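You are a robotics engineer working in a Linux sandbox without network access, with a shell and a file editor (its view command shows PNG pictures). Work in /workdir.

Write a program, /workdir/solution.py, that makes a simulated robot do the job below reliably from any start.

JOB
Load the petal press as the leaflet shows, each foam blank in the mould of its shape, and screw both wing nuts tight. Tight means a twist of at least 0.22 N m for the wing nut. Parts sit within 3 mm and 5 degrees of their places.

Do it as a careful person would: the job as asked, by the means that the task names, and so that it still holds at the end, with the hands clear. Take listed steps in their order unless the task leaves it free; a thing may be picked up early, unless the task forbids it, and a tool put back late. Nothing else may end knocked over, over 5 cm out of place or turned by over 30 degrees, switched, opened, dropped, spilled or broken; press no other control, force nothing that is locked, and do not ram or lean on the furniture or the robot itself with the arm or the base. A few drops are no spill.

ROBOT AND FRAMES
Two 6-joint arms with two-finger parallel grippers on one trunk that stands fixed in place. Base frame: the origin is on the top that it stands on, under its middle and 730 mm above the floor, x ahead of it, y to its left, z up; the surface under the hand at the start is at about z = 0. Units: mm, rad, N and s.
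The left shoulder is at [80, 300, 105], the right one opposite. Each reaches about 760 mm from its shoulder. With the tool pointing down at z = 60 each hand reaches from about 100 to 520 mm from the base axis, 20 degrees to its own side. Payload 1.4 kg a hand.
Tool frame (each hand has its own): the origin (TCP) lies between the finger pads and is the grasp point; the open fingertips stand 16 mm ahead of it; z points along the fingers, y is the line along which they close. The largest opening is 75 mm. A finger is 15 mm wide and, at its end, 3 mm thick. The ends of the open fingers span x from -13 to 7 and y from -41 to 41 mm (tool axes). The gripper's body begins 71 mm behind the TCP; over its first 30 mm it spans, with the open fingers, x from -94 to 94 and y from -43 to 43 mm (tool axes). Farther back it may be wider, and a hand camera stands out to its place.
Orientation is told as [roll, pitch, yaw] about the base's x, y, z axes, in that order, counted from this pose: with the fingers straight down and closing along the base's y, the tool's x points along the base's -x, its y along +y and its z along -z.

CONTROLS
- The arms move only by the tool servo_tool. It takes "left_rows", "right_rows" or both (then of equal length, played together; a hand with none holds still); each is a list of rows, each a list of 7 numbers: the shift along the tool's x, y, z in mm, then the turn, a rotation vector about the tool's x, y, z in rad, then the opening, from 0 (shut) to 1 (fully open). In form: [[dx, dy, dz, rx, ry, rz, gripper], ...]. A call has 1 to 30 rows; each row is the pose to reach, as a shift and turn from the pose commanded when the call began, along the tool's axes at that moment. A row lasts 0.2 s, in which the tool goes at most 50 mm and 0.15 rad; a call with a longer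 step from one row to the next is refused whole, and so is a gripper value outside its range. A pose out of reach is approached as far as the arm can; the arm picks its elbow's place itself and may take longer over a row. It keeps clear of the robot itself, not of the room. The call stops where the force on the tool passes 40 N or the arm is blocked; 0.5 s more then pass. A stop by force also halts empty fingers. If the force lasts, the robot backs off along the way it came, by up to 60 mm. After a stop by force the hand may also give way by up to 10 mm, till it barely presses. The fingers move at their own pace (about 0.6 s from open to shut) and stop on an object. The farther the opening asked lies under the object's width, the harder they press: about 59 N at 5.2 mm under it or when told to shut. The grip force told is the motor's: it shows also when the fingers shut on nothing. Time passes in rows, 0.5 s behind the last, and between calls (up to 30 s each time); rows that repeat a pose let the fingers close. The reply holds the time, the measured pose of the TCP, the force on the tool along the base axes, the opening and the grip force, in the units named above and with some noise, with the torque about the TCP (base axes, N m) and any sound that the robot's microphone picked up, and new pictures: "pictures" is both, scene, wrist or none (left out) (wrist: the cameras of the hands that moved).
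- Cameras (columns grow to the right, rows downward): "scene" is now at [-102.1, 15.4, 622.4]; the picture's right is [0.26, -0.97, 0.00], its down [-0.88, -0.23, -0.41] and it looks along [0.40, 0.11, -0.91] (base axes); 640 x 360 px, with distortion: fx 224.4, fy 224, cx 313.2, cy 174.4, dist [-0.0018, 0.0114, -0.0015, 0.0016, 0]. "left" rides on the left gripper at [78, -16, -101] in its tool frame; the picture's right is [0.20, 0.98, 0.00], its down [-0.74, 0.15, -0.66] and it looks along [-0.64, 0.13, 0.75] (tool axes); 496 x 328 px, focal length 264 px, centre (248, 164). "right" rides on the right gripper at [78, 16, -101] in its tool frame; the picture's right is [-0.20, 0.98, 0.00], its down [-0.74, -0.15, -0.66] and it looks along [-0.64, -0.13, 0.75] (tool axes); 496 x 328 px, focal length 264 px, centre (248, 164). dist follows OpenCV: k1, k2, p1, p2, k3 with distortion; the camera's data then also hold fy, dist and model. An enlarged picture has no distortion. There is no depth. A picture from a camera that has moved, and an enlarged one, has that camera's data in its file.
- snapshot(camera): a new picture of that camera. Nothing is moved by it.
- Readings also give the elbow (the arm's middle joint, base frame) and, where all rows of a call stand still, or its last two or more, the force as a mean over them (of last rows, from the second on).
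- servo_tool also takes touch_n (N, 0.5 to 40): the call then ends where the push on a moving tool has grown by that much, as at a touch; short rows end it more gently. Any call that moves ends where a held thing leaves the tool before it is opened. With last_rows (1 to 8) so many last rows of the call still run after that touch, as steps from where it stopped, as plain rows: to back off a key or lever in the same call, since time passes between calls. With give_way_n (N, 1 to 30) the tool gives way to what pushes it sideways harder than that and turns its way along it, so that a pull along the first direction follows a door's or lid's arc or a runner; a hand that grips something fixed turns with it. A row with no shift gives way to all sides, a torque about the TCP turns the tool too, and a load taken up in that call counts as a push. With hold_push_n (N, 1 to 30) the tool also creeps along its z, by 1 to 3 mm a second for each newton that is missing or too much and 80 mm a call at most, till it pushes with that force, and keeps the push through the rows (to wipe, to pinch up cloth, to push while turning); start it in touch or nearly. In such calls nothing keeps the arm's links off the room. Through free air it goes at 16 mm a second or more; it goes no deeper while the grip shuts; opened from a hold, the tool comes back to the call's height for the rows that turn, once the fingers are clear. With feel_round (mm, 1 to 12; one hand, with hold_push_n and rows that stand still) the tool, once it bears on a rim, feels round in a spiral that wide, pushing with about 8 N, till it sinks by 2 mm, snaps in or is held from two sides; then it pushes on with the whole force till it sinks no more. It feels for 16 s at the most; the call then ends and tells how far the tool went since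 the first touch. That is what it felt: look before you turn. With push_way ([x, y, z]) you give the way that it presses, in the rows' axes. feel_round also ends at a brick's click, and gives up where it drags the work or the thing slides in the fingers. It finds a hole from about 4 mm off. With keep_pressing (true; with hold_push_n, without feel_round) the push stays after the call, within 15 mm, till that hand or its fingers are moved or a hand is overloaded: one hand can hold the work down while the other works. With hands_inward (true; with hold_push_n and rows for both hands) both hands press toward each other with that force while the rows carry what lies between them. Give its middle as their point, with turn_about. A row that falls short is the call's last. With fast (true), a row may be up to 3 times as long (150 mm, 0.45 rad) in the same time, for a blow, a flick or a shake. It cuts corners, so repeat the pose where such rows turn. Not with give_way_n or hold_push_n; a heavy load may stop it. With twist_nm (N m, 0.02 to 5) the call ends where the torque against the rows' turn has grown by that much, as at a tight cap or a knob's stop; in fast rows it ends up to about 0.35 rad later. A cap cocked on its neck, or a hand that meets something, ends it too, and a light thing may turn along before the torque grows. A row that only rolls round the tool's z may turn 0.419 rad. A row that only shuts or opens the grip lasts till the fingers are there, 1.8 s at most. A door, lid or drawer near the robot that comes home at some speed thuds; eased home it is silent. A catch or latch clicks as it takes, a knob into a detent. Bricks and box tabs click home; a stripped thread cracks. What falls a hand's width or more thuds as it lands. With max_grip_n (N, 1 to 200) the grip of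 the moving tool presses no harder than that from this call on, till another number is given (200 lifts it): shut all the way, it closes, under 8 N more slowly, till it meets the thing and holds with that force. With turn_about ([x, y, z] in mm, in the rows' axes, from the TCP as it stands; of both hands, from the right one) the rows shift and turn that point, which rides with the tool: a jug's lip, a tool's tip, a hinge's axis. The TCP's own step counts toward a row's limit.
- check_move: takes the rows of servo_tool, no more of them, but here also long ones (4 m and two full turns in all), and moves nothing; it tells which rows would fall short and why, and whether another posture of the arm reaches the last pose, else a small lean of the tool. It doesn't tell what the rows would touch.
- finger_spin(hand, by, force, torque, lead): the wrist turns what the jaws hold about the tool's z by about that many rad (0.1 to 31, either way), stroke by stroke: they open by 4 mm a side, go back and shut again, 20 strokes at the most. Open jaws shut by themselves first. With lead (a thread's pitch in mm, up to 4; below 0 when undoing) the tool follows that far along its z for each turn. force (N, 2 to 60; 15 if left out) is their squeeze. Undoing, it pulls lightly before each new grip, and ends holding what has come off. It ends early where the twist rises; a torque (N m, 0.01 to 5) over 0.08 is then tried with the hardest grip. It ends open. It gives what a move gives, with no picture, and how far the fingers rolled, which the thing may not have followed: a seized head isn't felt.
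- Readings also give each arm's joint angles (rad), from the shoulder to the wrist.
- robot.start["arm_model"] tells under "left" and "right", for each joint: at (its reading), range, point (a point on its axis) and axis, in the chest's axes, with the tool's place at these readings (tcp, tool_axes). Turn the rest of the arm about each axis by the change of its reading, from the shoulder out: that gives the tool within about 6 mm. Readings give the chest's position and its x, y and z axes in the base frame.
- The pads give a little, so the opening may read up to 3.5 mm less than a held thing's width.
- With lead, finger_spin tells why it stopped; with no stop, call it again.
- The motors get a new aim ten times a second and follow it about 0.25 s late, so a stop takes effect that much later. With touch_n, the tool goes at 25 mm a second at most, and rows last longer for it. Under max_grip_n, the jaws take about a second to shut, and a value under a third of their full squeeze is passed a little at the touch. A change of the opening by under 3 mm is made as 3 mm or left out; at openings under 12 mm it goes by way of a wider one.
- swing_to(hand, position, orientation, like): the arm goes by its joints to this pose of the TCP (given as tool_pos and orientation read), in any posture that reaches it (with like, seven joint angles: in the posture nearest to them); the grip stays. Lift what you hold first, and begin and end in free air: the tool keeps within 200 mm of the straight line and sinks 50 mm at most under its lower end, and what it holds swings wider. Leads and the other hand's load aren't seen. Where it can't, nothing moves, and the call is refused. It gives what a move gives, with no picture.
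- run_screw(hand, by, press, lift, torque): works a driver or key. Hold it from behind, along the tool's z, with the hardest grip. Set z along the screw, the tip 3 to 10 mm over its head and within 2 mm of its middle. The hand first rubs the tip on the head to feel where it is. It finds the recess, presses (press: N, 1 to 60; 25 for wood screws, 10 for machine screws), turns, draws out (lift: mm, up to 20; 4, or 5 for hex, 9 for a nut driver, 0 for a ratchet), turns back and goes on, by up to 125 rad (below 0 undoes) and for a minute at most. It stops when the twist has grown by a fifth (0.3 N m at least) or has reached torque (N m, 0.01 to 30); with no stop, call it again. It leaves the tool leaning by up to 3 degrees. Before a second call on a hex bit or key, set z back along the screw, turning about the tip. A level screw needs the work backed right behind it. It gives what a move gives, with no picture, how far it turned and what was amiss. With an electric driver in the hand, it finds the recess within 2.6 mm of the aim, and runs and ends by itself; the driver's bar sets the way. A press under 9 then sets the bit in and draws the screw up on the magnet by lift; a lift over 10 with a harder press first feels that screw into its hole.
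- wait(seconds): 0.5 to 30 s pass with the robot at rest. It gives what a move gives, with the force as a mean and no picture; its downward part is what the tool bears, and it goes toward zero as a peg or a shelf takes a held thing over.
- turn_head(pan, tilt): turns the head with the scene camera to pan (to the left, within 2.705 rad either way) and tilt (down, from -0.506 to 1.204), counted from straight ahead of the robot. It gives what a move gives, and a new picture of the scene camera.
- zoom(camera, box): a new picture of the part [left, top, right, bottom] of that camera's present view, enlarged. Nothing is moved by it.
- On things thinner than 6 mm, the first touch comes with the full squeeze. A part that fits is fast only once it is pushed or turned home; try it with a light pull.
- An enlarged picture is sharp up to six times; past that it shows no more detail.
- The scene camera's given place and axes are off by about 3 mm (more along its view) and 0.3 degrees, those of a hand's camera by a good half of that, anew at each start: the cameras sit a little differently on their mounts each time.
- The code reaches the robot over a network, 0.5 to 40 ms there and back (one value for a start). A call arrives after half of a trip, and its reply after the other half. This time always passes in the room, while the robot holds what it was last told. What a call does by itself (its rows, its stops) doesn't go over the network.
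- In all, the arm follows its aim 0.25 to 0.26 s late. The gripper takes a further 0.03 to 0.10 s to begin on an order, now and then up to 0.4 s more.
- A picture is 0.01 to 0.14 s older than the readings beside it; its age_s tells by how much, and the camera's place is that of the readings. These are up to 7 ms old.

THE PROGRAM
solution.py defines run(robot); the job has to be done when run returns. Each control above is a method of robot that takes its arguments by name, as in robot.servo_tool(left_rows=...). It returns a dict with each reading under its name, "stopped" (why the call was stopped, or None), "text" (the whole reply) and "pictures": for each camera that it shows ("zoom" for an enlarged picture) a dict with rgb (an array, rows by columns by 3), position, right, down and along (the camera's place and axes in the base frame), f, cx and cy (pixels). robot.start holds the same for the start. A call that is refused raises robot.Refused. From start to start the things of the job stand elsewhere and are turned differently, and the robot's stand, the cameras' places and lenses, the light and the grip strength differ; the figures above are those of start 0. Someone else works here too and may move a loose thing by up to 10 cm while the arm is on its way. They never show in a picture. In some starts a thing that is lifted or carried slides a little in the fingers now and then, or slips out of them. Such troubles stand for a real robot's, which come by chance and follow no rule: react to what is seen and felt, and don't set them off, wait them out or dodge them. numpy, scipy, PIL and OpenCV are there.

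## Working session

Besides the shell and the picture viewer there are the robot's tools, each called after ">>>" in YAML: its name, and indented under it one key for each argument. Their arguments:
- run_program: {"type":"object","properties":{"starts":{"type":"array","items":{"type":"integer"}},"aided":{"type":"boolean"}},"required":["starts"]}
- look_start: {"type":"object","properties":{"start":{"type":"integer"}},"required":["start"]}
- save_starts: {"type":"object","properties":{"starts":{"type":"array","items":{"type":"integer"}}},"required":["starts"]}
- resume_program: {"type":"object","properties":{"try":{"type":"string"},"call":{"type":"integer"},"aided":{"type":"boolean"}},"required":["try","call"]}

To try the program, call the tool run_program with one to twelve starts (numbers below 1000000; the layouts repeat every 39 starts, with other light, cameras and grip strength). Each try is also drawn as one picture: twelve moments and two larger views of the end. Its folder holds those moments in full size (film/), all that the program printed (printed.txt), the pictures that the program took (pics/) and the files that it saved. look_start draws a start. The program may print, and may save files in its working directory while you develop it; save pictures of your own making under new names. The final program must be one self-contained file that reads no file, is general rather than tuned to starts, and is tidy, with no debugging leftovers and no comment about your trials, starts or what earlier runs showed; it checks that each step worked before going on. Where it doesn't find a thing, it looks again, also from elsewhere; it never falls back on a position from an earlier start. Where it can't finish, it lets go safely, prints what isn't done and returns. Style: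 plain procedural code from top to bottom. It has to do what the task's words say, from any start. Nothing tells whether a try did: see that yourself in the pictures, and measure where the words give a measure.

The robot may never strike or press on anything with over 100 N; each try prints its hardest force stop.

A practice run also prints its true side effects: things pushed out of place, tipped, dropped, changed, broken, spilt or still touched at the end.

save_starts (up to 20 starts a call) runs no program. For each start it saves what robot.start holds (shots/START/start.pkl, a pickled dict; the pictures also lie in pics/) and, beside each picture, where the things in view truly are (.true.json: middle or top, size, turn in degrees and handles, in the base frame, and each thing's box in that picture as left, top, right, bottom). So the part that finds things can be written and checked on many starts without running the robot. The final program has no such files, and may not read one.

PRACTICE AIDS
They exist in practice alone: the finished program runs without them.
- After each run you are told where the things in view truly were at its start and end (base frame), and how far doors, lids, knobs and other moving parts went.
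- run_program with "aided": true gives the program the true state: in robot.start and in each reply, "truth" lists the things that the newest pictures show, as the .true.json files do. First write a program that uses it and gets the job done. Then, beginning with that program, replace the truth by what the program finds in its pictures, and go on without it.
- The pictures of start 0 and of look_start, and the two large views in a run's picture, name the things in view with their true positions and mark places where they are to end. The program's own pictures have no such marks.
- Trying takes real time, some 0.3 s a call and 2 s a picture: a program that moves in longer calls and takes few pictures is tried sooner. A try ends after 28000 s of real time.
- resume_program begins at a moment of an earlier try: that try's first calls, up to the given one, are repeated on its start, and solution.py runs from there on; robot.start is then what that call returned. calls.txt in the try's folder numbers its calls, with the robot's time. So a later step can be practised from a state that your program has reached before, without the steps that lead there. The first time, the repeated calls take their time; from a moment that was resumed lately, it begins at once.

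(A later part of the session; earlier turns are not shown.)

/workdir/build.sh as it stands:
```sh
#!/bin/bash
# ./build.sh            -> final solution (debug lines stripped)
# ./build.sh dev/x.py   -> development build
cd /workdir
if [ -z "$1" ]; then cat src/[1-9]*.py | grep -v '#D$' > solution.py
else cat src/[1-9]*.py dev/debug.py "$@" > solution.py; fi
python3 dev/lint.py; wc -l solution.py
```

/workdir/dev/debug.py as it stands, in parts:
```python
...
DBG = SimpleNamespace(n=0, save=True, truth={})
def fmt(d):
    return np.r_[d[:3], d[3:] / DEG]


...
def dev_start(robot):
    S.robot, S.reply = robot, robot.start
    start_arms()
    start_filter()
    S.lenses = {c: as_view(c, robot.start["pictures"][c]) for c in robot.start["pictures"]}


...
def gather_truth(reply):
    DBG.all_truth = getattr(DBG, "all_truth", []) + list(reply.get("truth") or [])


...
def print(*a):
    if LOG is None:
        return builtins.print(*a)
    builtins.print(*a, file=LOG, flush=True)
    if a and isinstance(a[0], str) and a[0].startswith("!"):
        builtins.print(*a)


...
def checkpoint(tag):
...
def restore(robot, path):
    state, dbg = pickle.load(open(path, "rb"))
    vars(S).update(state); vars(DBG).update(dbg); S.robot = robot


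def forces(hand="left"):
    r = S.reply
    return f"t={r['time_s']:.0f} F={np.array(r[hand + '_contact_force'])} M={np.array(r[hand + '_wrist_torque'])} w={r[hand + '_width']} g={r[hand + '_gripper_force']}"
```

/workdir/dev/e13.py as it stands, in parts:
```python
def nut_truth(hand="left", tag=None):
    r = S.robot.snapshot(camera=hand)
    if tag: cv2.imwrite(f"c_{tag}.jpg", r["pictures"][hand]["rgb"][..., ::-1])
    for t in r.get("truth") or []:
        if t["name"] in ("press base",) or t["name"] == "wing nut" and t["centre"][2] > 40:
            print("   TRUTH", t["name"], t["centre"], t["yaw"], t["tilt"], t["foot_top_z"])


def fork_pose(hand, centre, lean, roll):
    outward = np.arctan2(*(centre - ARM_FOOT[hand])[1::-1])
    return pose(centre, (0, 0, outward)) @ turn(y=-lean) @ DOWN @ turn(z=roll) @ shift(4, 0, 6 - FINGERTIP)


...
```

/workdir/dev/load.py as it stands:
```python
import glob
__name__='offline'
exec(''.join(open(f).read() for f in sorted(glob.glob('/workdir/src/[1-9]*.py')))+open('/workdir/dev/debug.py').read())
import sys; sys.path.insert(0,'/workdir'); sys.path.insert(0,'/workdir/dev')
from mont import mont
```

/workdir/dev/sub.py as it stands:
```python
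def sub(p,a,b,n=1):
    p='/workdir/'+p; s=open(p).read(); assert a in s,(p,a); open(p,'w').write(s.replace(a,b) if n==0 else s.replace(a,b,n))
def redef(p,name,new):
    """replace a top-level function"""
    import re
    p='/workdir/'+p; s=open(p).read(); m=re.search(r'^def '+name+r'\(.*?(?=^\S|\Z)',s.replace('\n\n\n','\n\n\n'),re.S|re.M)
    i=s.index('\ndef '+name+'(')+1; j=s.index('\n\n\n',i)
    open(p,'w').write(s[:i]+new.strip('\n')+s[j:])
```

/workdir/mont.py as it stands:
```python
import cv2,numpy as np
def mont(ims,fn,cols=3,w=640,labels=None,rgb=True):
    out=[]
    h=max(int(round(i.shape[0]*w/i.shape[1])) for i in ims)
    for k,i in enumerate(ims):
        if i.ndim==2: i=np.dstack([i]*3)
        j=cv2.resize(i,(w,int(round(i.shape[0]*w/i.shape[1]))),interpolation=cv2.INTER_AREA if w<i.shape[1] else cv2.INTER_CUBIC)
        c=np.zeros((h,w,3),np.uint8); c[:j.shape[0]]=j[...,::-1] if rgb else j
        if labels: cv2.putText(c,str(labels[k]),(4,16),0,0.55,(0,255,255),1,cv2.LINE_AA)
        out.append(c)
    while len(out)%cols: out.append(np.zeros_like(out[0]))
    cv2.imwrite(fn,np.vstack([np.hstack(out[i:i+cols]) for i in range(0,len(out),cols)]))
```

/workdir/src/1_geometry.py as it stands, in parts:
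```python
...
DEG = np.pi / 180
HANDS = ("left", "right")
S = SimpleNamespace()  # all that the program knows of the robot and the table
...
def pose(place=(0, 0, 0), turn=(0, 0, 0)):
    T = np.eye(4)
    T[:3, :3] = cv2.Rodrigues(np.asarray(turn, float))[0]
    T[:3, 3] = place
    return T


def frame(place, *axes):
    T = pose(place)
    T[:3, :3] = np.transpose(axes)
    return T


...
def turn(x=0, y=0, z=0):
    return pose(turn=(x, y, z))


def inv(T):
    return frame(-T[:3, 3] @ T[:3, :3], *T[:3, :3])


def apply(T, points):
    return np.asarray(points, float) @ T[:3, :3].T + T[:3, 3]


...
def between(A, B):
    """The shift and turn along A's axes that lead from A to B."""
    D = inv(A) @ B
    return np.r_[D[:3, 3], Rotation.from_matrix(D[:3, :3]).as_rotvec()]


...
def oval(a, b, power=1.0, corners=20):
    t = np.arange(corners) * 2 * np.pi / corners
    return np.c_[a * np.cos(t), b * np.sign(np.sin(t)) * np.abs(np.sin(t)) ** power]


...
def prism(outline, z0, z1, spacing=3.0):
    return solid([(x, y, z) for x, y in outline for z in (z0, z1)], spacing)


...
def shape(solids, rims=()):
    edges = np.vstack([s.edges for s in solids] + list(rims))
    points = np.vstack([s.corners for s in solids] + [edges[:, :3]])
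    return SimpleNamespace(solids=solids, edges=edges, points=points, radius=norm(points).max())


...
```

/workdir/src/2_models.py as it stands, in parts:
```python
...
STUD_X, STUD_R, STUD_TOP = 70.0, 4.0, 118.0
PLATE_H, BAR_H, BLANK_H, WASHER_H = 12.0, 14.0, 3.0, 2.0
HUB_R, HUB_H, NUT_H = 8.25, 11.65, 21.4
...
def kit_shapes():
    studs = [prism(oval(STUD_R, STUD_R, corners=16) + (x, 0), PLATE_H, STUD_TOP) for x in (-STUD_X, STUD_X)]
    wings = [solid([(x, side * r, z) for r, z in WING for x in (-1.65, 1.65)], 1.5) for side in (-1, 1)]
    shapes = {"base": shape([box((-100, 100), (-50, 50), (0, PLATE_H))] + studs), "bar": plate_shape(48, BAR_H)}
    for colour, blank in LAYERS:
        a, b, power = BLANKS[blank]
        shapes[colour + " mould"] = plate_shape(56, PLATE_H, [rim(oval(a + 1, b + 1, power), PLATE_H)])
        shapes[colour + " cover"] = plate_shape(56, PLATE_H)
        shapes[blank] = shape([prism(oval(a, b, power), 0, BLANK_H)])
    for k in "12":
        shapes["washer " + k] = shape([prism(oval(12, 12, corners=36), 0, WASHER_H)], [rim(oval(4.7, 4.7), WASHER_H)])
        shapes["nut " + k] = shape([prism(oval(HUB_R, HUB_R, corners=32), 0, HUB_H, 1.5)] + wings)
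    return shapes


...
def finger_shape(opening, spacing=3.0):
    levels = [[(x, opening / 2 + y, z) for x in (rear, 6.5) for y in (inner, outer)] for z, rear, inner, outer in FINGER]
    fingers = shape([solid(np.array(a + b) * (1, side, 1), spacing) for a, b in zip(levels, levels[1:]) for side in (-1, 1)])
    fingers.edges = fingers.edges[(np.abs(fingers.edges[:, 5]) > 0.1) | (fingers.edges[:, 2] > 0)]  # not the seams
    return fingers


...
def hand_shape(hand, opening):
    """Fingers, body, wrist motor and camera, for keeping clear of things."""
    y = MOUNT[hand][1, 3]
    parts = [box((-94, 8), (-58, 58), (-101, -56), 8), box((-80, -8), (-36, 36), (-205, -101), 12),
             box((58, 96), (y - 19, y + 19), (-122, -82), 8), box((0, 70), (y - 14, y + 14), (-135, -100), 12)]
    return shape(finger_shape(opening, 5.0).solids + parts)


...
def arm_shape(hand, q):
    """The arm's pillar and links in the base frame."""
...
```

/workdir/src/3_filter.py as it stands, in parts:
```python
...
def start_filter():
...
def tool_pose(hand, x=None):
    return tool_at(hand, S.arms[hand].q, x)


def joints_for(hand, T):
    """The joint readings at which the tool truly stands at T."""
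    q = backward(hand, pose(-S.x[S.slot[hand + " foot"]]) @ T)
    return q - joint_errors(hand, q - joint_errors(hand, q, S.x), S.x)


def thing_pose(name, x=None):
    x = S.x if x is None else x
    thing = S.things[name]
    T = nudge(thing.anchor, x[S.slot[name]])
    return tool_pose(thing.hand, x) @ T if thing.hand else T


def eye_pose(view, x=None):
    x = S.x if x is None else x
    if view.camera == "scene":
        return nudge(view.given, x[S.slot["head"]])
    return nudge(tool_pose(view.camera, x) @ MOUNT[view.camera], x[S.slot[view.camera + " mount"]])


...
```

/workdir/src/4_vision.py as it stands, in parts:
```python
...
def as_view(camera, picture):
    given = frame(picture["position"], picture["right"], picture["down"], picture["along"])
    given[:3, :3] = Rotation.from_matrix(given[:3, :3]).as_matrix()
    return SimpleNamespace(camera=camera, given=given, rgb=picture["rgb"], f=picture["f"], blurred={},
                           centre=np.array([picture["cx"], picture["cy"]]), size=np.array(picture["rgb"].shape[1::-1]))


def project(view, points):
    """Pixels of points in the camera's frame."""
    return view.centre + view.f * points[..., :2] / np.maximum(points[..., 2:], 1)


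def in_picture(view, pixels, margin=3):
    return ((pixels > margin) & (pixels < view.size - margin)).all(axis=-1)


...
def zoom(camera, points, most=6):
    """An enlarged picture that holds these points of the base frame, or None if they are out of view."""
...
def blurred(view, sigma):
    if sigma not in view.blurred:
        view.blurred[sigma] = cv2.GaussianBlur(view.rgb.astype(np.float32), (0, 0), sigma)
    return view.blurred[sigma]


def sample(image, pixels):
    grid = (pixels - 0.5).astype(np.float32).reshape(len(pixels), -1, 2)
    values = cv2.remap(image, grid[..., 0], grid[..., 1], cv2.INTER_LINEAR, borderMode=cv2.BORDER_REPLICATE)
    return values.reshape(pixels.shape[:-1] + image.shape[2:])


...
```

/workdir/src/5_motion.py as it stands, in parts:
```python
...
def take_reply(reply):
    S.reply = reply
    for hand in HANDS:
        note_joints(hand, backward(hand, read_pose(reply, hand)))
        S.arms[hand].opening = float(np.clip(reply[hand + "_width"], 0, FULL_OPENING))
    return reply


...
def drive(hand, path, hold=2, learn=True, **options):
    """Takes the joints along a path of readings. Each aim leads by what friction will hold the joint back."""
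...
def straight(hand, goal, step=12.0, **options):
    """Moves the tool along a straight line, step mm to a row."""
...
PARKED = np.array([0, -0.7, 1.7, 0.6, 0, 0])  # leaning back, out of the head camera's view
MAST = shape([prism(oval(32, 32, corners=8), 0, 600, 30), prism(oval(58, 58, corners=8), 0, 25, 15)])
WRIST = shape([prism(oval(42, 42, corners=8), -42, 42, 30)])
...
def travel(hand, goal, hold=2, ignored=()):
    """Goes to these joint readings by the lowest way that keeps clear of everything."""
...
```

```bash
cd /workdir && tail -3 runs/027_start7/calls.txt; cat runs/028_start7/log.txt | cut -c1-190 | sed -e 's/   TRUTH press base/B/' -e 's/   TRUTH wing nut/N/' | paste - - - | cut -c1-260 | head -40
```

```text
197 350.4 s servo_tool
198 351.4 s swing_to
199 351.4 s snapshot
1 True [-0.26 -0.52 -4.59 -0.91  0.18 -1.09] t=353 F=[ 3.5 -1.2  1.5] M=[ 0.03  0.   -0.02] w=22.9 g=0.0 ['left_mean force: [4.06, -0.58, 2.05]', 'right_mean force: [-0.41, 0.01, -0.13]']	B [400.0, 187.0, 59.0] 106.0 0 [0.0, 118.0]	N [381.0, 254.0, 113.0] 119.
2 True [-0.95  0.08 -1.7  -0.31  0.29 -2.03] t=354 F=[-5.   1.  -2.4] M=[ 0.03 -0.08  0.03] w=22.9 g=0.0 ['left_mean force: [-3.92, 0.87, -2.58]', 'right_mean force: [-0.14, 0.36, 0.15]']	B [400.0, 187.0, 59.0] 106.0 0 [0.0, 118.0]	N [381.0, 254.0, 113.0] 119.
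3 True [-1.86 -1.4  -2.9  -0.56  0.09 -2.56] t=356 F=[ 3.3 -2.   2.6] M=[ 0.02 -0.02  0.03] w=23.1 g=0.1 ['left_mean force: [3.35, -1.94, 1.74]', 'right_mean force: [0.15, 0.27, -0.07]']	B [400.0, 187.0, 59.0] 106.0 0 [0.0, 118.0]	N [381.0, 254.0, 113.0] 119.0
4 True [ 0.08 -2.88 -0.14  0.01 -0.04 -2.56] t=358 F=[-0.6 -1.   2.7] M=[0.05 0.05 0.07] w=22.9 g=0.0 ['left_mean force: [0.31, -0.91, 2.88]', 'right_mean force: [-0.08, 0.04, -0.03]']	B [400.0, 187.0, 59.0] 106.0 0 [0.0, 118.0]	N [381.0, 254.0, 113.0] 119.0 0
5 True [ 0.06 -2.19 -0.3  -0.06  0.28 -2.69] t=359 F=[-1.5 -0.1 -1.2] M=[0.01 0.   0.05] w=22.9 g=0.1 ['left_mean force: [-0.43, -0.15, -0.86]', 'right_mean force: [-0.05, -0.01, -0.07]']	B [400.0, 187.0, 59.0] 106.0 0 [0.0, 118.0]	N [381.0, 254.0, 113.0] 119.
6 True [ 0.26 -1.66 -0.08 -0.05  0.37 -2.57] t=360 F=[ 0.2 -1.2 -1.6] M=[ 0.02 -0.08  0.04] w=22.9 g=0.1 ['left_mean force: [0.8, -0.95, -0.46]', 'right_mean force: [-0.02, 0.14, -0.04]']	B [400.0, 187.0, 59.0] 106.0 0 [0.0, 118.0]	N [381.0, 254.0, 113.0] 119.
7 True [-2.05 -3.43 -3.25 -0.7  -0.04 -2.57] t=362 F=[ 3.4 -1.5  1.4] M=[0.03 0.01 0.1 ] w=22.9 g=0.0 ['left_mean force: [3.5, -1.97, 1.65]', 'right_mean force: [0.22, -0.06, 0.28]']	B [400.0, 187.0, 59.0] 106.0 0 [0.0, 118.0]	N [381.0, 254.0, 113.0] 119.0 0 [
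8 True [-2.04 -2.32 -3.33 -0.07  0.23 -2.63] t=364 F=[-5.   0.8 -1.1] M=[-0.06 -0.1   0.  ] w=22.9 g=0.1 ['left_mean force: [-5.04, 0.56, -1.26]', 'right_mean force: [0.08, 0.05, -0.07]']	B [400.0, 187.0, 59.0] 106.0 0 [0.0, 118.0]	N [381.0, 254.0, 113.0] 119.
9 True [-1.09 -4.97 -0.42  0.42  0.28 -2.61] t=365 F=[ 0.2 -0.4  3.1] M=[-0.03  0.05  0.08] w=22.9 g=0.1 ['left_mean force: [0.22, -0.46, 3.1]', 'right_mean force: [0.23, 0.08, 0.0]']	B [400.0, 187.0, 59.0] 106.0 0 [0.0, 118.0]	N [381.0, 254.0, 113.0] 119.0 0 
10 True [-0.36 -1.2  -2.34 -0.08  0.6  -2.5 ] t=367 F=[-3.5  0.3 -2.8] M=[0.03 0.09 0.06] w=22.9 g=0.0 ['left_mean force: [-3.39, 0.14, -1.94]', 'right_mean force: [-0.02, -0.13, -0.4]']	B [400.0, 187.0, 59.0] 106.0 0 [0.0, 118.0]	N [381.0, 254.0, 113.0] 119.0
13 True [-4.1  -0.14 -5.62 -1.25 -0.04 -2.36] t=368 F=[ 4.3 -2.2  1.8] M=[0.03 0.   0.06] w=22.9 g=0.1 ['left_mean force: [3.32, -1.92, 1.9]', 'right_mean force: [0.04, 0.17, -0.02]']	B [400.0, 187.0, 59.0] 106.0 0 [0.0, 118.0]	N [381.0, 254.0, 113.0] 119.0 0 
16 True [-2.98  1.5  -3.22 -1.02  0.13 -2.57] t=370 F=[-1.2 -0.7  0.8] M=[ 0.02 -0.07  0.05] w=22.9 g=0.1 ['left_mean force: [-0.92, -0.72, 1.28]', 'right_mean force: [-0.12, 0.13, 0.02]']	B [400.0, 187.0, 59.0] 106.0 0 [0.0, 118.0]	N [381.0, 254.0, 113.0] 119
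19 True [-2.56  1.73 -2.73 -0.94  0.16 -2.58] t=371 F=[-0.2 -2.5  5.8] M=[-0.05 -0.11  0.09] w=23.2 g=0.9 ['left_mean force: [0.64, -1.54, 5.91]', 'right_mean force: [0.05, 0.42, 0.02]']	B [400.0, 187.0, 59.0] 106.0 0 [0.0, 118.0]	N [381.0, 254.0, 113.0] 119.0
22 True [-3.    1.27 -2.3  -1.05 -0.16 -2.67] t=373 F=[ 1.1 -1.9  6.2] M=[-0.02 -0.08  0.09] w=23.2 g=1.2 ['left_mean force: [1.23, -2.23, 6.81]', 'right_mean force: [-0.13, 0.0, 0.14]']	B [400.0, 187.0, 59.0] 106.0 0 [0.0, 118.0]	N [381.0, 254.0, 113.0] 119.0
25 True [-3.84  0.97 -2.71 -0.85 -0.5  -2.29] t=374 F=[-4.2 -0.9 -1.5] M=[-0.01 -0.07  0.06] w=23.1 g=0.5 ['left_mean force: [-4.41, -1.25, -0.78]', 'right_mean force: [0.15, -0.01, -0.2]']	B [400.0, 187.0, 59.0] 106.0 0 [0.0, 118.0]	N [381.0, 254.0, 113.0] 11
28 True [-3.93  0.96 -2.21 -1.23 -0.45 -5.  ] t=376 F=[ 1.3 -2.4  5.7] M=[-0.02 -0.04  0.04] w=23.2 g=1.0 ['left_mean force: [0.25, -1.78, 5.37]', 'right_mean force: [0.1, -0.1, 0.08]']	B [400.0, 187.0, 59.0] 106.0 0 [0.0, 118.0]	N [381.0, 254.0, 113.0] 119.0 
31 True [-4.21  0.92 -2.14 -1.59 -0.15 -8.3 ] t=377 F=[-2.  -0.5  1.1] M=[-0.07 -0.1   0.08] w=23.1 g=0.5 ['left_mean force: [-1.55, -1.66, 2.16]', 'right_mean force: [0.21, 0.18, -0.28]']	B [400.0, 187.0, 59.0] 106.0 0 [0.0, 118.0]	N [381.0, 254.0, 113.0] 119
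34 True [ -4.09  -3.39  -2.33  -1.5   -0.24 -11.98] t=379 F=[-3.8 -0.8 -2.5] M=[-0.05 -0.03  0.04] w=22.9 g=0.1 ['left_mean force: [-3.13, -1.22, -1.83]', 'right_mean force: [-0.09, 0.19, -0	B [400.0, 187.0, 59.0] 106.0 0 [0.0, 118.0]	N [381.0, 254.0, 113.0] 1
37 True [ -1.67  -9.65  -2.82  -1.05   0.52 -15.98] t=380 F=[-2.8 -0.9 -3.2] M=[-0.01 -0.08  0.05] w=22.9 g=0.1 ['left_mean force: [-3.92, -0.97, -2.56]', 'right_mean force: [-0.04, -0.1, 0.	B [400.0, 187.0, 59.0] 106.0 0 [0.0, 118.0]	N [381.0, 254.0, 113.0] 1
40 True [ -3.63 -11.34  -2.05  -0.77   0.43 -19.45] t=382 F=[-4.1 -0.7 -3.4] M=[ 0.03 -0.03  0.02] w=22.9 g=0.1 ['left_mean force: [-4.42, -0.8, -2.72]', 'right_mean force: [-0.02, 0.06, 0.0	B [400.0, 187.0, 59.0] 106.0 0 [0.0, 118.0]	N [381.0, 254.0, 113.0] 1
43 True [ -4.3  -13.8   -2.17  -1.14   0.56 -23.28] t=383 F=[-3.8 -1.4 -3.6] M=[ 0.05 -0.07  0.04] w=22.9 g=0.0 ['left_mean force: [-4.48, -0.97, -2.48]', 'right_mean force: [0.29, -0.18, 0.	B [400.0, 187.0, 59.0] 106.0 0 [0.0, 118.0]	N [381.0, 254.0, 113.0] 1
46 True [ -4.49 -16.55  -1.78  -1.08   0.52 -27.15] t=385 F=[-3.4 -0.7 -2.6] M=[ 0.03 -0.04  0.06] w=23.1 g=0.1 ['left_mean force: [-4.2, -0.96, -2.51]', 'right_mean force: [0.04, 0.13, -0.4	B [400.0, 187.0, 59.0] 106.0 0 [0.0, 118.0]	N [381.0, 254.0, 113.0] 1
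49 True [ -5.09 -16.93  -1.69  -1.72   0.46 -30.75] t=386 F=[-3.7 -1.2 -3. ] M=[ 0.07 -0.04  0.06] w=23.1 g=0.8 ['left_mean force: [-4.18, -1.79, -2.91]', 'right_mean force: [-0.26, 0.07, -0	B [400.0, 187.0, 59.0] 106.0 0 [0.0, 118.0]	N [381.0, 254.0, 113.0] 1
52 True [ -4.32 -18.41  -2.87  -1.91   1.03 -33.85] t=388 F=[-3.5 -2.3 -3.5] M=[ 0.03 -0.08  0.05] w=23.1 g=0.9 ['left_mean force: [-3.43, -2.18, -2.77]', 'right_mean force: [0.03, 0.03, 0.0	B [400.0, 187.0, 59.0] 106.0 0 [0.0, 118.0]	N [381.0, 254.0, 113.0] 1
55 True [ -5.07 -19.12  -3.29  -2.31   0.92 -37.63] t=389 F=[-2.9 -1.6 -2.5] M=[ 0.02 -0.08  0.05] w=23.2 g=0.8 ['left_mean force: [-3.57, -2.34, -2.47]', 'right_mean force: [-0.09, 0.06, -0	B [400.0, 187.0, 59.0] 106.0 0 [0.0, 118.0]	N [381.0, 254.0, 113.0] 1
58 True [ -5.66 -20.56  -3.86  -2.78   1.35 -40.89] t=391 F=[-4.  -3.5 -1.4] M=[ 0.06 -0.08  0.08] w=23.2 g=0.8 ['left_mean force: [-3.49, -2.95, -2.25]', 'right_mean force: [0.0, 0.02, -0.2	B [400.0, 187.0, 59.0] 106.0 0 [0.0, 118.0]	N [381.0, 254.0, 113.0] 1
time_s: 390.8	left_tool_pos: [367.4, 282.5, 121.5]	left_orientation: [0.201, -0.208, -2.082]
left_contact_force: [-4.0, -3.5, -1.4]	left_mean force: [-3.49, -2.95, -2.25]	left_wrist_torque: [0.06, -0.08, 0.08]
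left_width: 23.2	left_gripper_force: 0.8	left_joint angles: [0.035, -0.016, 0.0, 1.848, 1.223, 1.297, -2.014]
left_elbow: [75.9, 299.1, 369.1]	right_tool_pos: [321.2, -304.9, 438.5]	right_orientation: [-0.557, -1.553, 0.539]
right_contact_force: [0.2, -0.4, 0.2]	right_mean force: [0.0, 0.02, -0.23]	right_wrist_torque: [0.0, 0.02, -0.03]
right_width: 75.0	right_gripper_force: 0.1	right_joint angles: [-0.016, -0.716, 0.0, 1.721, 0.579, 1.573, -0.009]
right_elbow: [-93.0, -298.0, 303.8]	left joints allow a turn about the tool's z of: [0.0, -4.189]	chest position: [0.1, 0.1, 104.9]
chest axes: [[1.0, 0.0, 0.0], [0.0, 1.0, 0.0], [0.0, 0.0, 1.0]]	head pan, tilt: [0.152, 1.051]	
```

```bash
cd /workdir && cat /tmp/nutfit.py | head -70; cat > dev/e14.py <<'EOF'


def run(robot):
    restore(robot, "/workdir/runs/027_start7/forked.pkl")
    hand, name = "left", "nut 1"
    centre, lean = apply(thing_pose("base"), (STUD_X, 0, 110)), 15 * DEG
    up = centre + (0, 0, 28)
    straight(hand, fork_pose(hand, up, lean, 90 * DEG), 12, learn=False)
    wings = turn(z=119 * DEG)[:3, 0]
    first = max(np.arange(-105, 76) * DEG, key=lambda a: abs(fork_pose(hand, centre, lean, a)[:3, 0] @ wings))
    print("first", first / DEG)
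    drive(hand, [joints_for(hand, fork_pose(hand, up, lean, a)) for a in np.linspace(90 * DEG, first, 30)], learn=False)
    straight(hand, fork_pose(hand, centre, lean, first), 8, learn=False)
    nut_truth(tag="a")
    checkpoint("again")
    for a in [20, 30] + list(range(34, 80, 2)):
        goal = fork_pose(hand, centre, lean, first + a * DEG)
        ok = drive(hand, [joints_for(hand, goal)], hold=4, learn=False)
        print(a, ok, fmt(between(goal, tool_pose(hand))), forces(), [l for l in S.reply["text"].split("\n") if "sound" in l or "hear" in l])
        nut_truth(tag=f"{a}" if a % 10 == 0 else None)
        if not ok: break
    print(S.reply["text"])
EOF
./build.sh dev/e8.py dev/e13.py dev/e14.py
```

```text
exec(open('/workdir/dev/load.py').read())
from scipy.optimize import least_squares
from scipy.ndimage import distance_transform_edt as edt, map_coordinates
log=pickle.load(open('/workdir/runs/021_start7/out.pkl','rb'))
data=[]
for tag,rgb,f,c,Z,eye,op in log:
    im=cv2.GaussianBlur(rgb.astype(np.float32),(0,0),0.7); R,G,B=im.transpose(2,0,1)
    ratio=(R-B)/(R+B+10)
    m=(ratio>0.27)
    m=cv2.morphologyEx(m.astype(np.uint8),cv2.MORPH_CLOSE,np.ones((3,3)))
    cs,_=cv2.findContours(m,cv2.RETR_EXTERNAL,cv2.CHAIN_APPROX_NONE); cn=max(cs,key=len)[:,0]+0.5
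    # push half a pixel outward
    t=np.roll(cn,-3,0)-np.roll(cn,3,0); n=t[:,::-1]*(1,-1)/np.maximum(norm(t),1e-6)[:,None]
    if ((cn-cn.mean(0))*n).sum()<0: n=-n
    cn=(cn+0.5*n)[::4]; cn=cn[(cn>3).all(1)&(cn<np.array(rgb.shape[1::-1])-3).all(1)]
    data.append((cn,f,c,Z,rgb,eye))
W0=np.array([(8,3.4),(13.0,4.5),(14.3,5.6),(19.4,13.0),(19.7,14.5),(18.8,19.7),(18,21),(16.2,22),(12.5,22),(11,20.7),(7,11.5)])
def sd_convex(P,pts):
    h=ConvexHull(P); return (pts@h.equations[:,:2].T+h.equations[:,2]).max(1)
circle=oval(1,1,corners=48)
def parts(s):
    R,H,t=s[:3]; W=s[3:].reshape(-1,2)
    return [np.array([(x*R,y*R,z) for x,y in circle for z in (0,H)])]+[np.array([(x,sg*r,z) for r,z in W for x in (-t,t)]) for sg in (-1,1)]
def res1(i,s,d):
    cn,f,c,Z,_,_=data[i]; T=nudge(Z,d*spread(1,1,1,1,1,1))
    sd=[]
    for P in parts(s):
        p=apply(T,P); sd.append(sd_convex(c+f*p[:,:2]/p[:,2:],cn))
    return np.min(sd,0)*Z[2,3]/f/0.1
s0=np.r_[8.5,12,1.8,W0.ravel()]; n=len(s0)
def res(p):
    return np.concatenate([res1(i,p[:n],p[n+6*i:n+6*i+6]) for i in range(len(data))]+[(p[:n]-s0)/np.r_[0.001,1,1,np.full(n-3,.5)],p[n:]/5])
from scipy.sparse import lil_matrix
r0=res(np.r_[s0,np.zeros(60)]); sp=lil_matrix((len(r0),n+60),dtype=int); k=0
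for i in range(len(data)):
    m=len(data[i][0]); sp[k:k+m,:n]=1; sp[k:k+m,n+6*i:n+6*i+6]=1; k+=m
for j in range(n+60): sp[k+j,j]=1
r=least_squares(res,np.r_[s0,np.zeros(60)],jac_sparsity=sp,loss='soft_l1',diff_step=None,max_nfev=60,x_scale='jac',tr_solver='lsmr')
print(np.abs(r.fun).mean(), r.x[:3], r.x[3:n].reshape(-1,2).round(2).tolist())
for i in range(len(data)):
    T=data[i][5]@nudge(data[i][3],r.x[n+6*i:n+6*i+6]*spread(1,1,1,1,1,1))
    print(r.x[n+6*i:n+6*i+6], T[:3,3], T[:3,2]/DEG)
1320 solution.py
```

>>> resume_program:
  try: "027_start7"
  call: 199
  aided: true

```text
start 7: the program ran to its end; ended at 388 s after 38 calls; force stops 0; side effects: press nut0 is still touched; picture: runs/029_start7/film.png
truly, at the start (base frame, mm): press base middle [400.0, 187.0, 59.0], turned 106.0 degrees; petal mould middle [362.0, 647.0, 12.0], turned -120.0 degrees; leaf blank middle [375.0, 385.0, 16.0], turned -90.0 degrees; mould cover middle [491.0, -184.0, 12.0], turned -79.0 degrees; petal mould middle [539.0, 504.0, 12.0], turned -178.0 degrees; lily blank middle [480.0, 385.0, 16.0], turned -90.0 degrees; mould cover middle [370.0, -142.0, 12.0], turned 83.0 degrees; petal mould middle [208.0, 518.0, 12.0], turned 59.0 degrees; tulip blank middle [270.0, 385.0, 16.0], turned -90.0 degrees; mould cover middle [232.0, -146.0, 12.0], turned 33.0 degrees; clamp bar middle [440.0, 5.0, 13.0], turned 0.0 degrees; washer middle [315.0, 35.0, 15.0], turned 90.0 degrees; washer middle [315.0, -27.0, 15.0], turned 90.0 degrees; wing nut middle [160.0, 34.0, 9.0], turned -135.0 degrees; wing nut middle [232.0, -44.0, 15.0], turned -36.0 degrees; parts board middle [375.0, 485.0, 7.0], turned -90.0 degrees
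truly, at the end (base frame, mm): press base middle [400.0, 187.0, 59.0], turned 106.0 degrees; petal mould middle [362.0, 647.0, 12.0], turned -120.0 degrees; leaf blank middle [375.0, 385.0, 16.0], turned -90.0 degrees; mould cover middle [491.0, -184.0, 12.0], turned -79.0 degrees; petal mould middle [539.0, 504.0, 12.0], turned -178.0 degrees; lily blank middle [480.0, 385.0, 16.0], turned -90.0 degrees; mould cover middle [370.0, -142.0, 12.0], turned 83.0 degrees; tulip blank middle [270.0, 385.0, 16.0], turned -90.0 degrees; mould cover middle [232.0, -146.0, 12.0], turned 33.0 degrees; clamp bar middle [440.0, 5.0, 13.0], turned 0.0 degrees; washer middle [315.0, 35.0, 15.0], turned 90.0 degrees; washer middle [315.0, -27.0, 15.0], turned 90.0 degrees; wing nut middle [381.0, 254.0, 113.0], turned 119.0 degrees; wing nut middle [232.0, -44.0, 15.0], turned -36.0 degrees; parts board middle [375.0, 485.0, 7.0], turned -90.0 degrees; leaflet middle [648.0, 159.0, 133.0], turned -89.0 degrees
```

```bash
cd /workdir && cat runs/029_start7/log.txt | tail -n +5 | sed -e 's/   TRUTH press base/B/' -e 's/   TRUTH wing nut/N/' -e 's/\.0//g' | paste - - - | cut -c1-260 | head -26
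```

```text
20 True [ 2.76 -0.85 -2.69 -0.5  -0.24 -2.85] t=364 F=[4.7 0.2 2.5] M=[-03  07  06] w=22.9 g=0 []	B [400, 187, 59] 106 0 [0, 118]	N [381, 254, 113] 119 0 [102, 123]
30 True [ 18 -1.37 -45 -0.65 -0.22 -2.47] t=366 F=[3.7 0.  2. ] M=[0.   05 07] w=22.9 g=0.1 []	B [400, 187, 59] 106 0 [0, 118]	N [381, 254, 113] 119 0 [102, 123]
34 True [ 22 -0.28 -1.52 -0.52  0.29 -2.87] t=367 F=[2.  0.1 5.1] M=[-0.11 -04  01] w=22.9 g=0.1 []	B [400, 187, 59] 106 0 [0, 118]	N [381, 254, 113] 119 0 [102, 123]
36 True [ 0.9  -0.42 -36 -0.97  0.16 -3.15] t=369 F=[4.5 0.5 2.6] M=[-08 -01  08] w=23.1 g=0.4 []	B [400, 187, 59] 106 0 [0, 118]	N [381, 254, 113] 119 0 [102, 123]
38 True [ 18  0.1  -2.87 -0.77  0.22 -2.92] t=370 F=[1.9 0.4 6.4] M=[-0.2  -09  09] w=23.4 g=1.4 []	B [400, 187, 59] 106 0 [0, 118]	N [381, 254, 113] 119 0 [102, 123]
40 True [ 1.51 -0.21 -2.82 -0.59  0.36 -3.6 ] t=372 F=[2.  1.1 4.5] M=[-0.2  -06  0.25] w=23.4 g=4.7 []	B [400, 187, 59] 106 0 [0, 118]	N [381, 254, 113] 119 0 [102, 123]
42 True [ 1.89 -0.75 -2.89 -1.19  0.45 -4.5 ] t=374 F=[ 6.6 -0.3  1.2] M=[-0.13  0.12  0.3 ] w=23.8 g=6.8 []	B [400, 187, 59] 106 0 [0, 118]	N [381, 254, 113] 119 0 [102, 123]
44 True [ 1.95 -0.6  -2.79 -11  0.49 -5.27] t=375 F=[3.2 1.1 6.8] M=[-0.3  -05  0.38] w=24.1 g=8.9 []	B [400, 187, 59] 106 0 [0, 118]	N [381, 254, 113] 119 0 [102, 123]
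46 True [ 2.4  -0.73 -32 -0.9   0.65 -5.4 ] t=377 F=[4.1 0.2 4.6] M=[-0.27  06  0.57] w=25.1 g=17.1 []	B [400, 187, 59] 106 0 [0, 118]	N [381, 254, 113] 119 0 [102, 123]
48 True [ 2.43 -1.25 -33 -12  0.7  -6.  ] t=379 F=[ 3.9 -0.8  4.1] M=[-0.23  03  0.66] w=25.3 g=19.8 []	B [400, 187, 59] 106 0 [0, 118]	N [381, 254, 113] 119 0 [102, 123]
50 True [ 2.43 -0.99 -2.99 -0.92  0.7  -74] t=380 F=[ 2.6 -1.7  6.3] M=[-0.27  0.    0.82] w=25.5 g=27.1 []	B [400, 187, 59] 106 0 [0, 118]	N [381, 254, 113] 119 0 [102, 123]
52 True [ 2.59 -1.44 -3.22 -1.45  0.7  -7.69] t=382 F=[ 5.6 -2.7  1. ] M=[-0.18  0.1   0.89] w=25.8 g=28.7 []	B [400, 187, 59] 106 0 [0, 118]	N [381, 254, 113] 119 0 [102, 123]
54 True [ 2.99 -15 -3.54 -0.94  0.82 -6.63] t=383 F=[0.7 0.7 5.7] M=[-0.39 -0.12  0.61] w=26.8 g=21.3 []	B [400, 187, 59] 106 0 [0, 118]	N [381, 254, 113] 119 0 [102, 123]
56 True [ 3.58 -1.73 -3.57 -1.23  19 -6.53] t=385 F=[4.6 0.3 1.2] M=[-0.18  0.    0.65] w=27.1 g=23.4 []	B [400, 187, 59] 106 0 [0, 118]	N [381, 254, 113] 119 0 [102, 123]
58 True [ 5.26 -3.23 -4.21 -0.12  1.52 -4.24] t=386 F=[-0.1  0.7  5.8] M=[-0.25 -06  0.2 ] w=24 g=5.6 []	B [400, 187, 59] 106 0 [0, 118]	N [381, 254, 113] 119 0 [102, 123]
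   STOPPED stopped in row 4 (left hand): the held thing left the tool; the commanded pose is now the measured one	60 False [ 7.28 -4.92 -4.27  0.32  1.96 -4.13] t=388 F=[-0.6  0.5 -0.1] M=[-03 -04  05] w=22.9 g=0.3 []	B [400, 187, 59] 106 0 [0, 118]
N [381, 254, 113] 119 0 [102, 123]	time_s: 388.3	left_tool_pos: [380.6, 274.6, 115.8]
left_orientation: [0.168, 0.115, -214]	left_contact_force: [-0.6, 0.5, -0.1]	left_wrist_torque: [-03, -04, 05]
left_width: 22.9	left_gripper_force: 0.3	left_joint angles: [0.255, -028, 0, 1.929, 154, 1.651, -1.775]
left_elbow: [72, 297, 369]	right_tool_pos: [321.2, -304.9, 438.5]	right_orientation: [-0.557, -1.553, 0.537]
right_contact_force: [0.2, 0.1, -0.5]	right_wrist_torque: [-02, 01, 02]	right_width: 75
right_gripper_force: 0	right_joint angles: [-016, -0.716, 0, 1.721, 0.579, 1.573, -009]	right_elbow: [-93, -298, 304.1]
chest position: [0.1, 0.1, 104.9]	chest axes: [[1, 0, 0], [0, 1, 0], [0, 0, 1]]	head pan, tilt: [0.152, 151]
```

```bash
cd /workdir
python3 - <<'EOF'
import sys; sys.path.insert(0,'/workdir/dev')
from sub import *
sub('src/2_models.py','PLATE_H, BAR_H, BLANK_H, WASHER_H = 12.0, 14.0, 3.0, 2.0','BASE_H, PLATE_H, BAR_H, BLANK_H, WASHER_H = 14.0, 12.0, 14.0, 3.0, 2.0')
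sub('src/2_models.py','(x, 0), PLATE_H, STUD_TOP)','(x, 0), BASE_H, STUD_TOP)')
sub('src/2_models.py','(-50, 50), (0, PLATE_H))','(-50, 50), (0, BASE_H))')
EOF
cat > dev/s1.py <<'EOF'
STRETCHED = np.array([0, 0.55, 0.75, 0.3, 0, 0])


def tiles():
    lens, views = S.lenses["scene"], []
    for i, j in product(range(3), range(3)):
        low = lens.size * (i, j) * 0.32
        r = S.robot.zoom(camera="scene", box=[int(v) for v in (*low, *(low + lens.size * 0.36))])
        gather_truth(r)
        views.append(as_view("scene", r["pictures"]["zoom"]))
    return views


def run(robot):
    dev_start(robot)
    gather_truth(robot.start)
    out = []
    r = take_reply(robot.turn_head(pan=0.15, tilt=1.05))
    S.lenses["scene"] = as_view("scene", r["pictures"]["scene"])
    for posture in (PARKED, STRETCHED):
        for hand in HANDS:
            travel(hand, posture)
        out.append(({h: S.arms[h].q for h in HANDS}, tiles()))
    pickle.dump((out, S.lenses["scene"], DBG.all_truth), open("survey.pkl", "wb"))
EOF
./build.sh dev/s1.py
```

```text
1224 solution.py
```

>>> run_program:
  starts: [4,8]
  aided: true

```text
start 4: the program ran to its end; ended at 14 s after 23 calls; force stops 0; side effects: none; picture: runs/030_start4/film.png
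truly, at the start (base frame, mm): press base middle [274.0, 211.0, 59.0], turned 147.0 degrees; petal mould middle [356.0, 566.0, 12.0], turned -92.0 degrees; leaf blank middle [351.0, 404.0, 16.0], turned -92.0 degrees; mould cover middle [535.0, -169.0, 12.0], turned -133.0 degrees; petal mould middle [492.0, 570.0, 12.0], turned 36.0 degrees; lily blank middle [456.0, 401.0, 16.0], turned -92.0 degrees; mould cover middle [368.0, -144.0, 12.0], turned -88.0 degrees; petal mould middle [164.0, 605.0, 10.0], turned -155.0 degrees; mould cover middle [208.0, -162.0, 12.0], turned 161.0 degrees; clamp bar middle [471.0, 80.0, 13.0], turned 77.0 degrees; washer middle [302.0, 47.0, 15.0], turned 92.0 degrees; washer middle [304.0, -15.0, 15.0], turned 92.0 degrees; wing nut middle [211.0, 17.0, 14.0], turned 87.0 degrees; wing nut middle [264.0, -53.0, 14.0], turned 121.0 degrees; parts board middle [354.0, 504.0, 7.0], turned -92.0 degrees; parts board middle [366.0, -82.0, 7.0], turned -88.0 degrees
truly, at the end (base frame, mm): press base middle [274.0, 211.0, 59.0], turned 147.0 degrees; petal mould middle [356.0, 566.0, 12.0], turned -92.0 degrees; leaf blank middle [351.0, 404.0, 16.0], turned -92.0 degrees; mould cover middle [535.0, -169.0, 12.0], turned -133.0 degrees; petal mould middle [492.0, 570.0, 12.0], turned 36.0 degrees; lily blank middle [456.0, 401.0, 16.0], turned -92.0 degrees; mould cover middle [368.0, -144.0, 12.0], turned -88.0 degrees; petal mould middle [164.0, 605.0, 10.0], turned -155.0 degrees; mould cover middle [208.0, -162.0, 12.0], turned 161.0 degrees; clamp bar middle [471.0, 80.0, 13.0], turned 77.0 degrees; washer middle [302.0, 47.0, 15.0], turned 92.0 degrees; washer middle [304.0, -15.0, 15.0], turned 92.0 degrees; wing nut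 middle [211.0, 17.0, 14.0], turned 87.0 degrees; wing nut middle [264.0, -53.0, 14.0], turned 121.0 degrees; leaflet middle [643.0, 195.0, 133.0], turned -90.0 degrees

start 8: the program ran to its end; ended at 14 s after 23 calls; force stops 0; side effects: none; picture: runs/030_start8/film.png
truly, at the start (base frame, mm): press base middle [259.0, 135.0, 59.0], turned -83.0 degrees; petal mould middle [302.0, 509.0, 12.0], turned -93.0 degrees; leaf blank middle [295.0, 347.0, 16.0], turned -93.0 degrees; mould cover middle [487.0, -219.0, 12.0], turned 169.0 degrees; petal mould middle [410.0, 573.0, 12.0], turned -79.0 degrees; lily blank middle [400.0, 343.0, 16.0], turned -93.0 degrees; mould cover middle [325.0, -207.0, 12.0], turned -90.0 degrees; petal mould middle [116.0, 538.0, 10.0], turned 45.0 degrees; tulip blank middle [190.0, 352.0, 16.0], turned -93.0 degrees; mould cover middle [154.0, -242.0, 10.0], turned 92.0 degrees; clamp bar middle [410.0, 58.0, 11.0], turned 95.0 degrees; washer middle [265.0, -15.0, 15.0], turned 90.0 degrees; washer middle [265.0, -77.0, 15.0], turned 90.0 degrees; wing nut middle [210.0, -100.0, 15.0], turned 73.0 degrees; wing nut middle [91.0, -12.0, 9.0], turned -157.0 degrees; parts board middle [325.0, -145.0, 7.0], turned -90.0 degrees
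truly, at the end (base frame, mm): press base middle [259.0, 135.0, 59.0], turned -83.0 degrees; petal mould middle [302.0, 509.0, 12.0], turned -93.0 degrees; leaf blank middle [295.0, 347.0, 16.0], turned -93.0 degrees; mould cover middle [487.0, -219.0, 12.0], turned 169.0 degrees; petal mould middle [410.0, 573.0, 12.0], turned -79.0 degrees; lily blank middle [400.0, 343.0, 16.0], turned -93.0 degrees; mould cover middle [325.0, -207.0, 12.0], turned -90.0 degrees; petal mould middle [116.0, 538.0, 10.0], turned 45.0 degrees; tulip blank middle [190.0, 352.0, 16.0], turned -93.0 degrees; mould cover middle [154.0, -242.0, 10.0], turned 92.0 degrees; clamp bar middle [410.0, 58.0, 11.0], turned 95.0 degrees; washer middle [265.0, -15.0, 15.0], turned 90.0 degrees; washer middle [265.0, -77.0, 15.0], turned 90.0 degrees; wing nut middle [210.0, -100.0, 15.0], turned 73.0 degrees; wing nut middle [91.0, -12.0, 9.0], turned -157.0 degrees; leaflet middle [593.0, 145.0, 133.0], turned -90.0 degrees
```

```bash
cd /workdir && cat > src/6_survey.py <<'EOF'
# ---------------------------------------------------------------- surveying the table

MAP_CORNER, MAP_CELL, MAP_Z = np.array([-90.0, -600.0]), 1.5, 15.0
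MAP = np.dstack([*np.meshgrid(*(MAP_CORNER + MAP_CELL * np.arange(n)[:, None] for n in ())), ] ) if False else None
EOF
cat > src/6_survey.py <<'EOF'
# ---------------------------------------------------------------- surveying the table

CELL = 1.5  # mm to a pixel of the map, a picture of the table as from straight above; its rows go along x
GRID = np.dstack([*np.meshgrid(np.arange(-90, 660, CELL), np.arange(-630, 780, CELL), indexing="ij")])
GRID = np.dstack([GRID, np.full(GRID.shape[:2], 15.0)])
STRETCHED = np.array([0, 0.55, 0.75, 0.3, 0, 0])  # reaching ahead, to show the table behind the arm


def outline_mask(view, bodies):
    """The pixels of a picture that these shapes cover, each given with its pose in the base frame."""
    mask, back = np.zeros(view.size[::-1], np.uint8), inv(eye_pose(view))
    for body, T in bodies:
        for part in body.solids:
            points = apply(back @ T, part.corners)
            if points[:, 2].max() > 20:
                points[:, 2] = np.maximum(points[:, 2], 20)
                cv2.fillConvexPoly(mask, cv2.convexHull(project(view, points).astype(np.int32)), 1)
    return mask


def table_map(views):
    """The map of these pictures, and where it shows anything."""
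    colours, seen = np.zeros(GRID.shape, np.float32), np.zeros(GRID.shape[:2], bool)
    for view in views:
        robot = [(MAST_FOOT, pose())] + [(arm_shape(hand, S.arms[hand].q), pose()) for hand in HANDS if hand != view.camera]
        for hand in HANDS:
            opening = round(S.arms[hand].opening)
            robot += [(finger_shape(opening) if hand == view.camera else hand_shape(hand, opening), tool_pose(hand))]
        points = apply(inv(eye_pose(view)), GRID)
        pixels = project(view, points)
        fresh = in_picture(view, pixels, 1) & (points[..., 2] > 0) & ~seen & (sample(outline_mask(view, robot), pixels) == 0)
        colours[fresh] = sample(blurred(view, 0.5), pixels)[fresh]
        seen |= fresh
    return colours, seen
EOF
python3 - <<'EOF'
import sys; sys.path.insert(0,'/workdir/dev')
from sub import *
sub('src/5_motion.py','MAST = shape([prism(oval(32, 32, corners=8), 0, 600, 30), prism(oval(58, 58, corners=8), 0, 25, 15)])','MAST_FOOT = shape([prism(oval(58, 58, corners=8), 0, 25, 15)])\nMAST = shape([prism(oval(32, 32, corners=8), 0, 600, 30)] + MAST_FOOT.solids)')
EOF
cat > dev/sv.py <<'EOF'
exec(open('/workdir/dev/load.py').read())
def load_survey(n):
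    f=sorted(glob.glob(f'/workdir/runs/*_start{n}/survey.pkl'))[-1]
    out,lens,truth=pickle.load(open(f,'rb'))
    S.arms={h:SimpleNamespace(q=out[0][0][h],opening=75,slack=np.zeros(6)) for h in HANDS}
    start_filter(); S.lenses={'scene':lens}; DBG.all_truth=truth; DBG.save=False
    return out
def posture(out,k):
    for h in HANDS: S.arms[h].q=out[k][0][h]
    return out[k][1]
EOF
cat > /tmp/t.py <<'EOF'
exec(open('/workdir/dev/sv.py').read())
ims=[]
for n in (4,8):
    out=load_survey(n)
    for k in (0,1):
        t=time.time(); c,seen=table_map(posture(out,k)); print(time.time()-t)
        ims.append(c[::-1,::-1].astype(np.uint8))
mont(ims,'/workdir/pics/a.png',cols=2,w=940)
EOF
python3 /tmp/t.py
```

```text
0.48172950744628906
0.4671165943145752
0.431530237197876
0.44730067253112793
```

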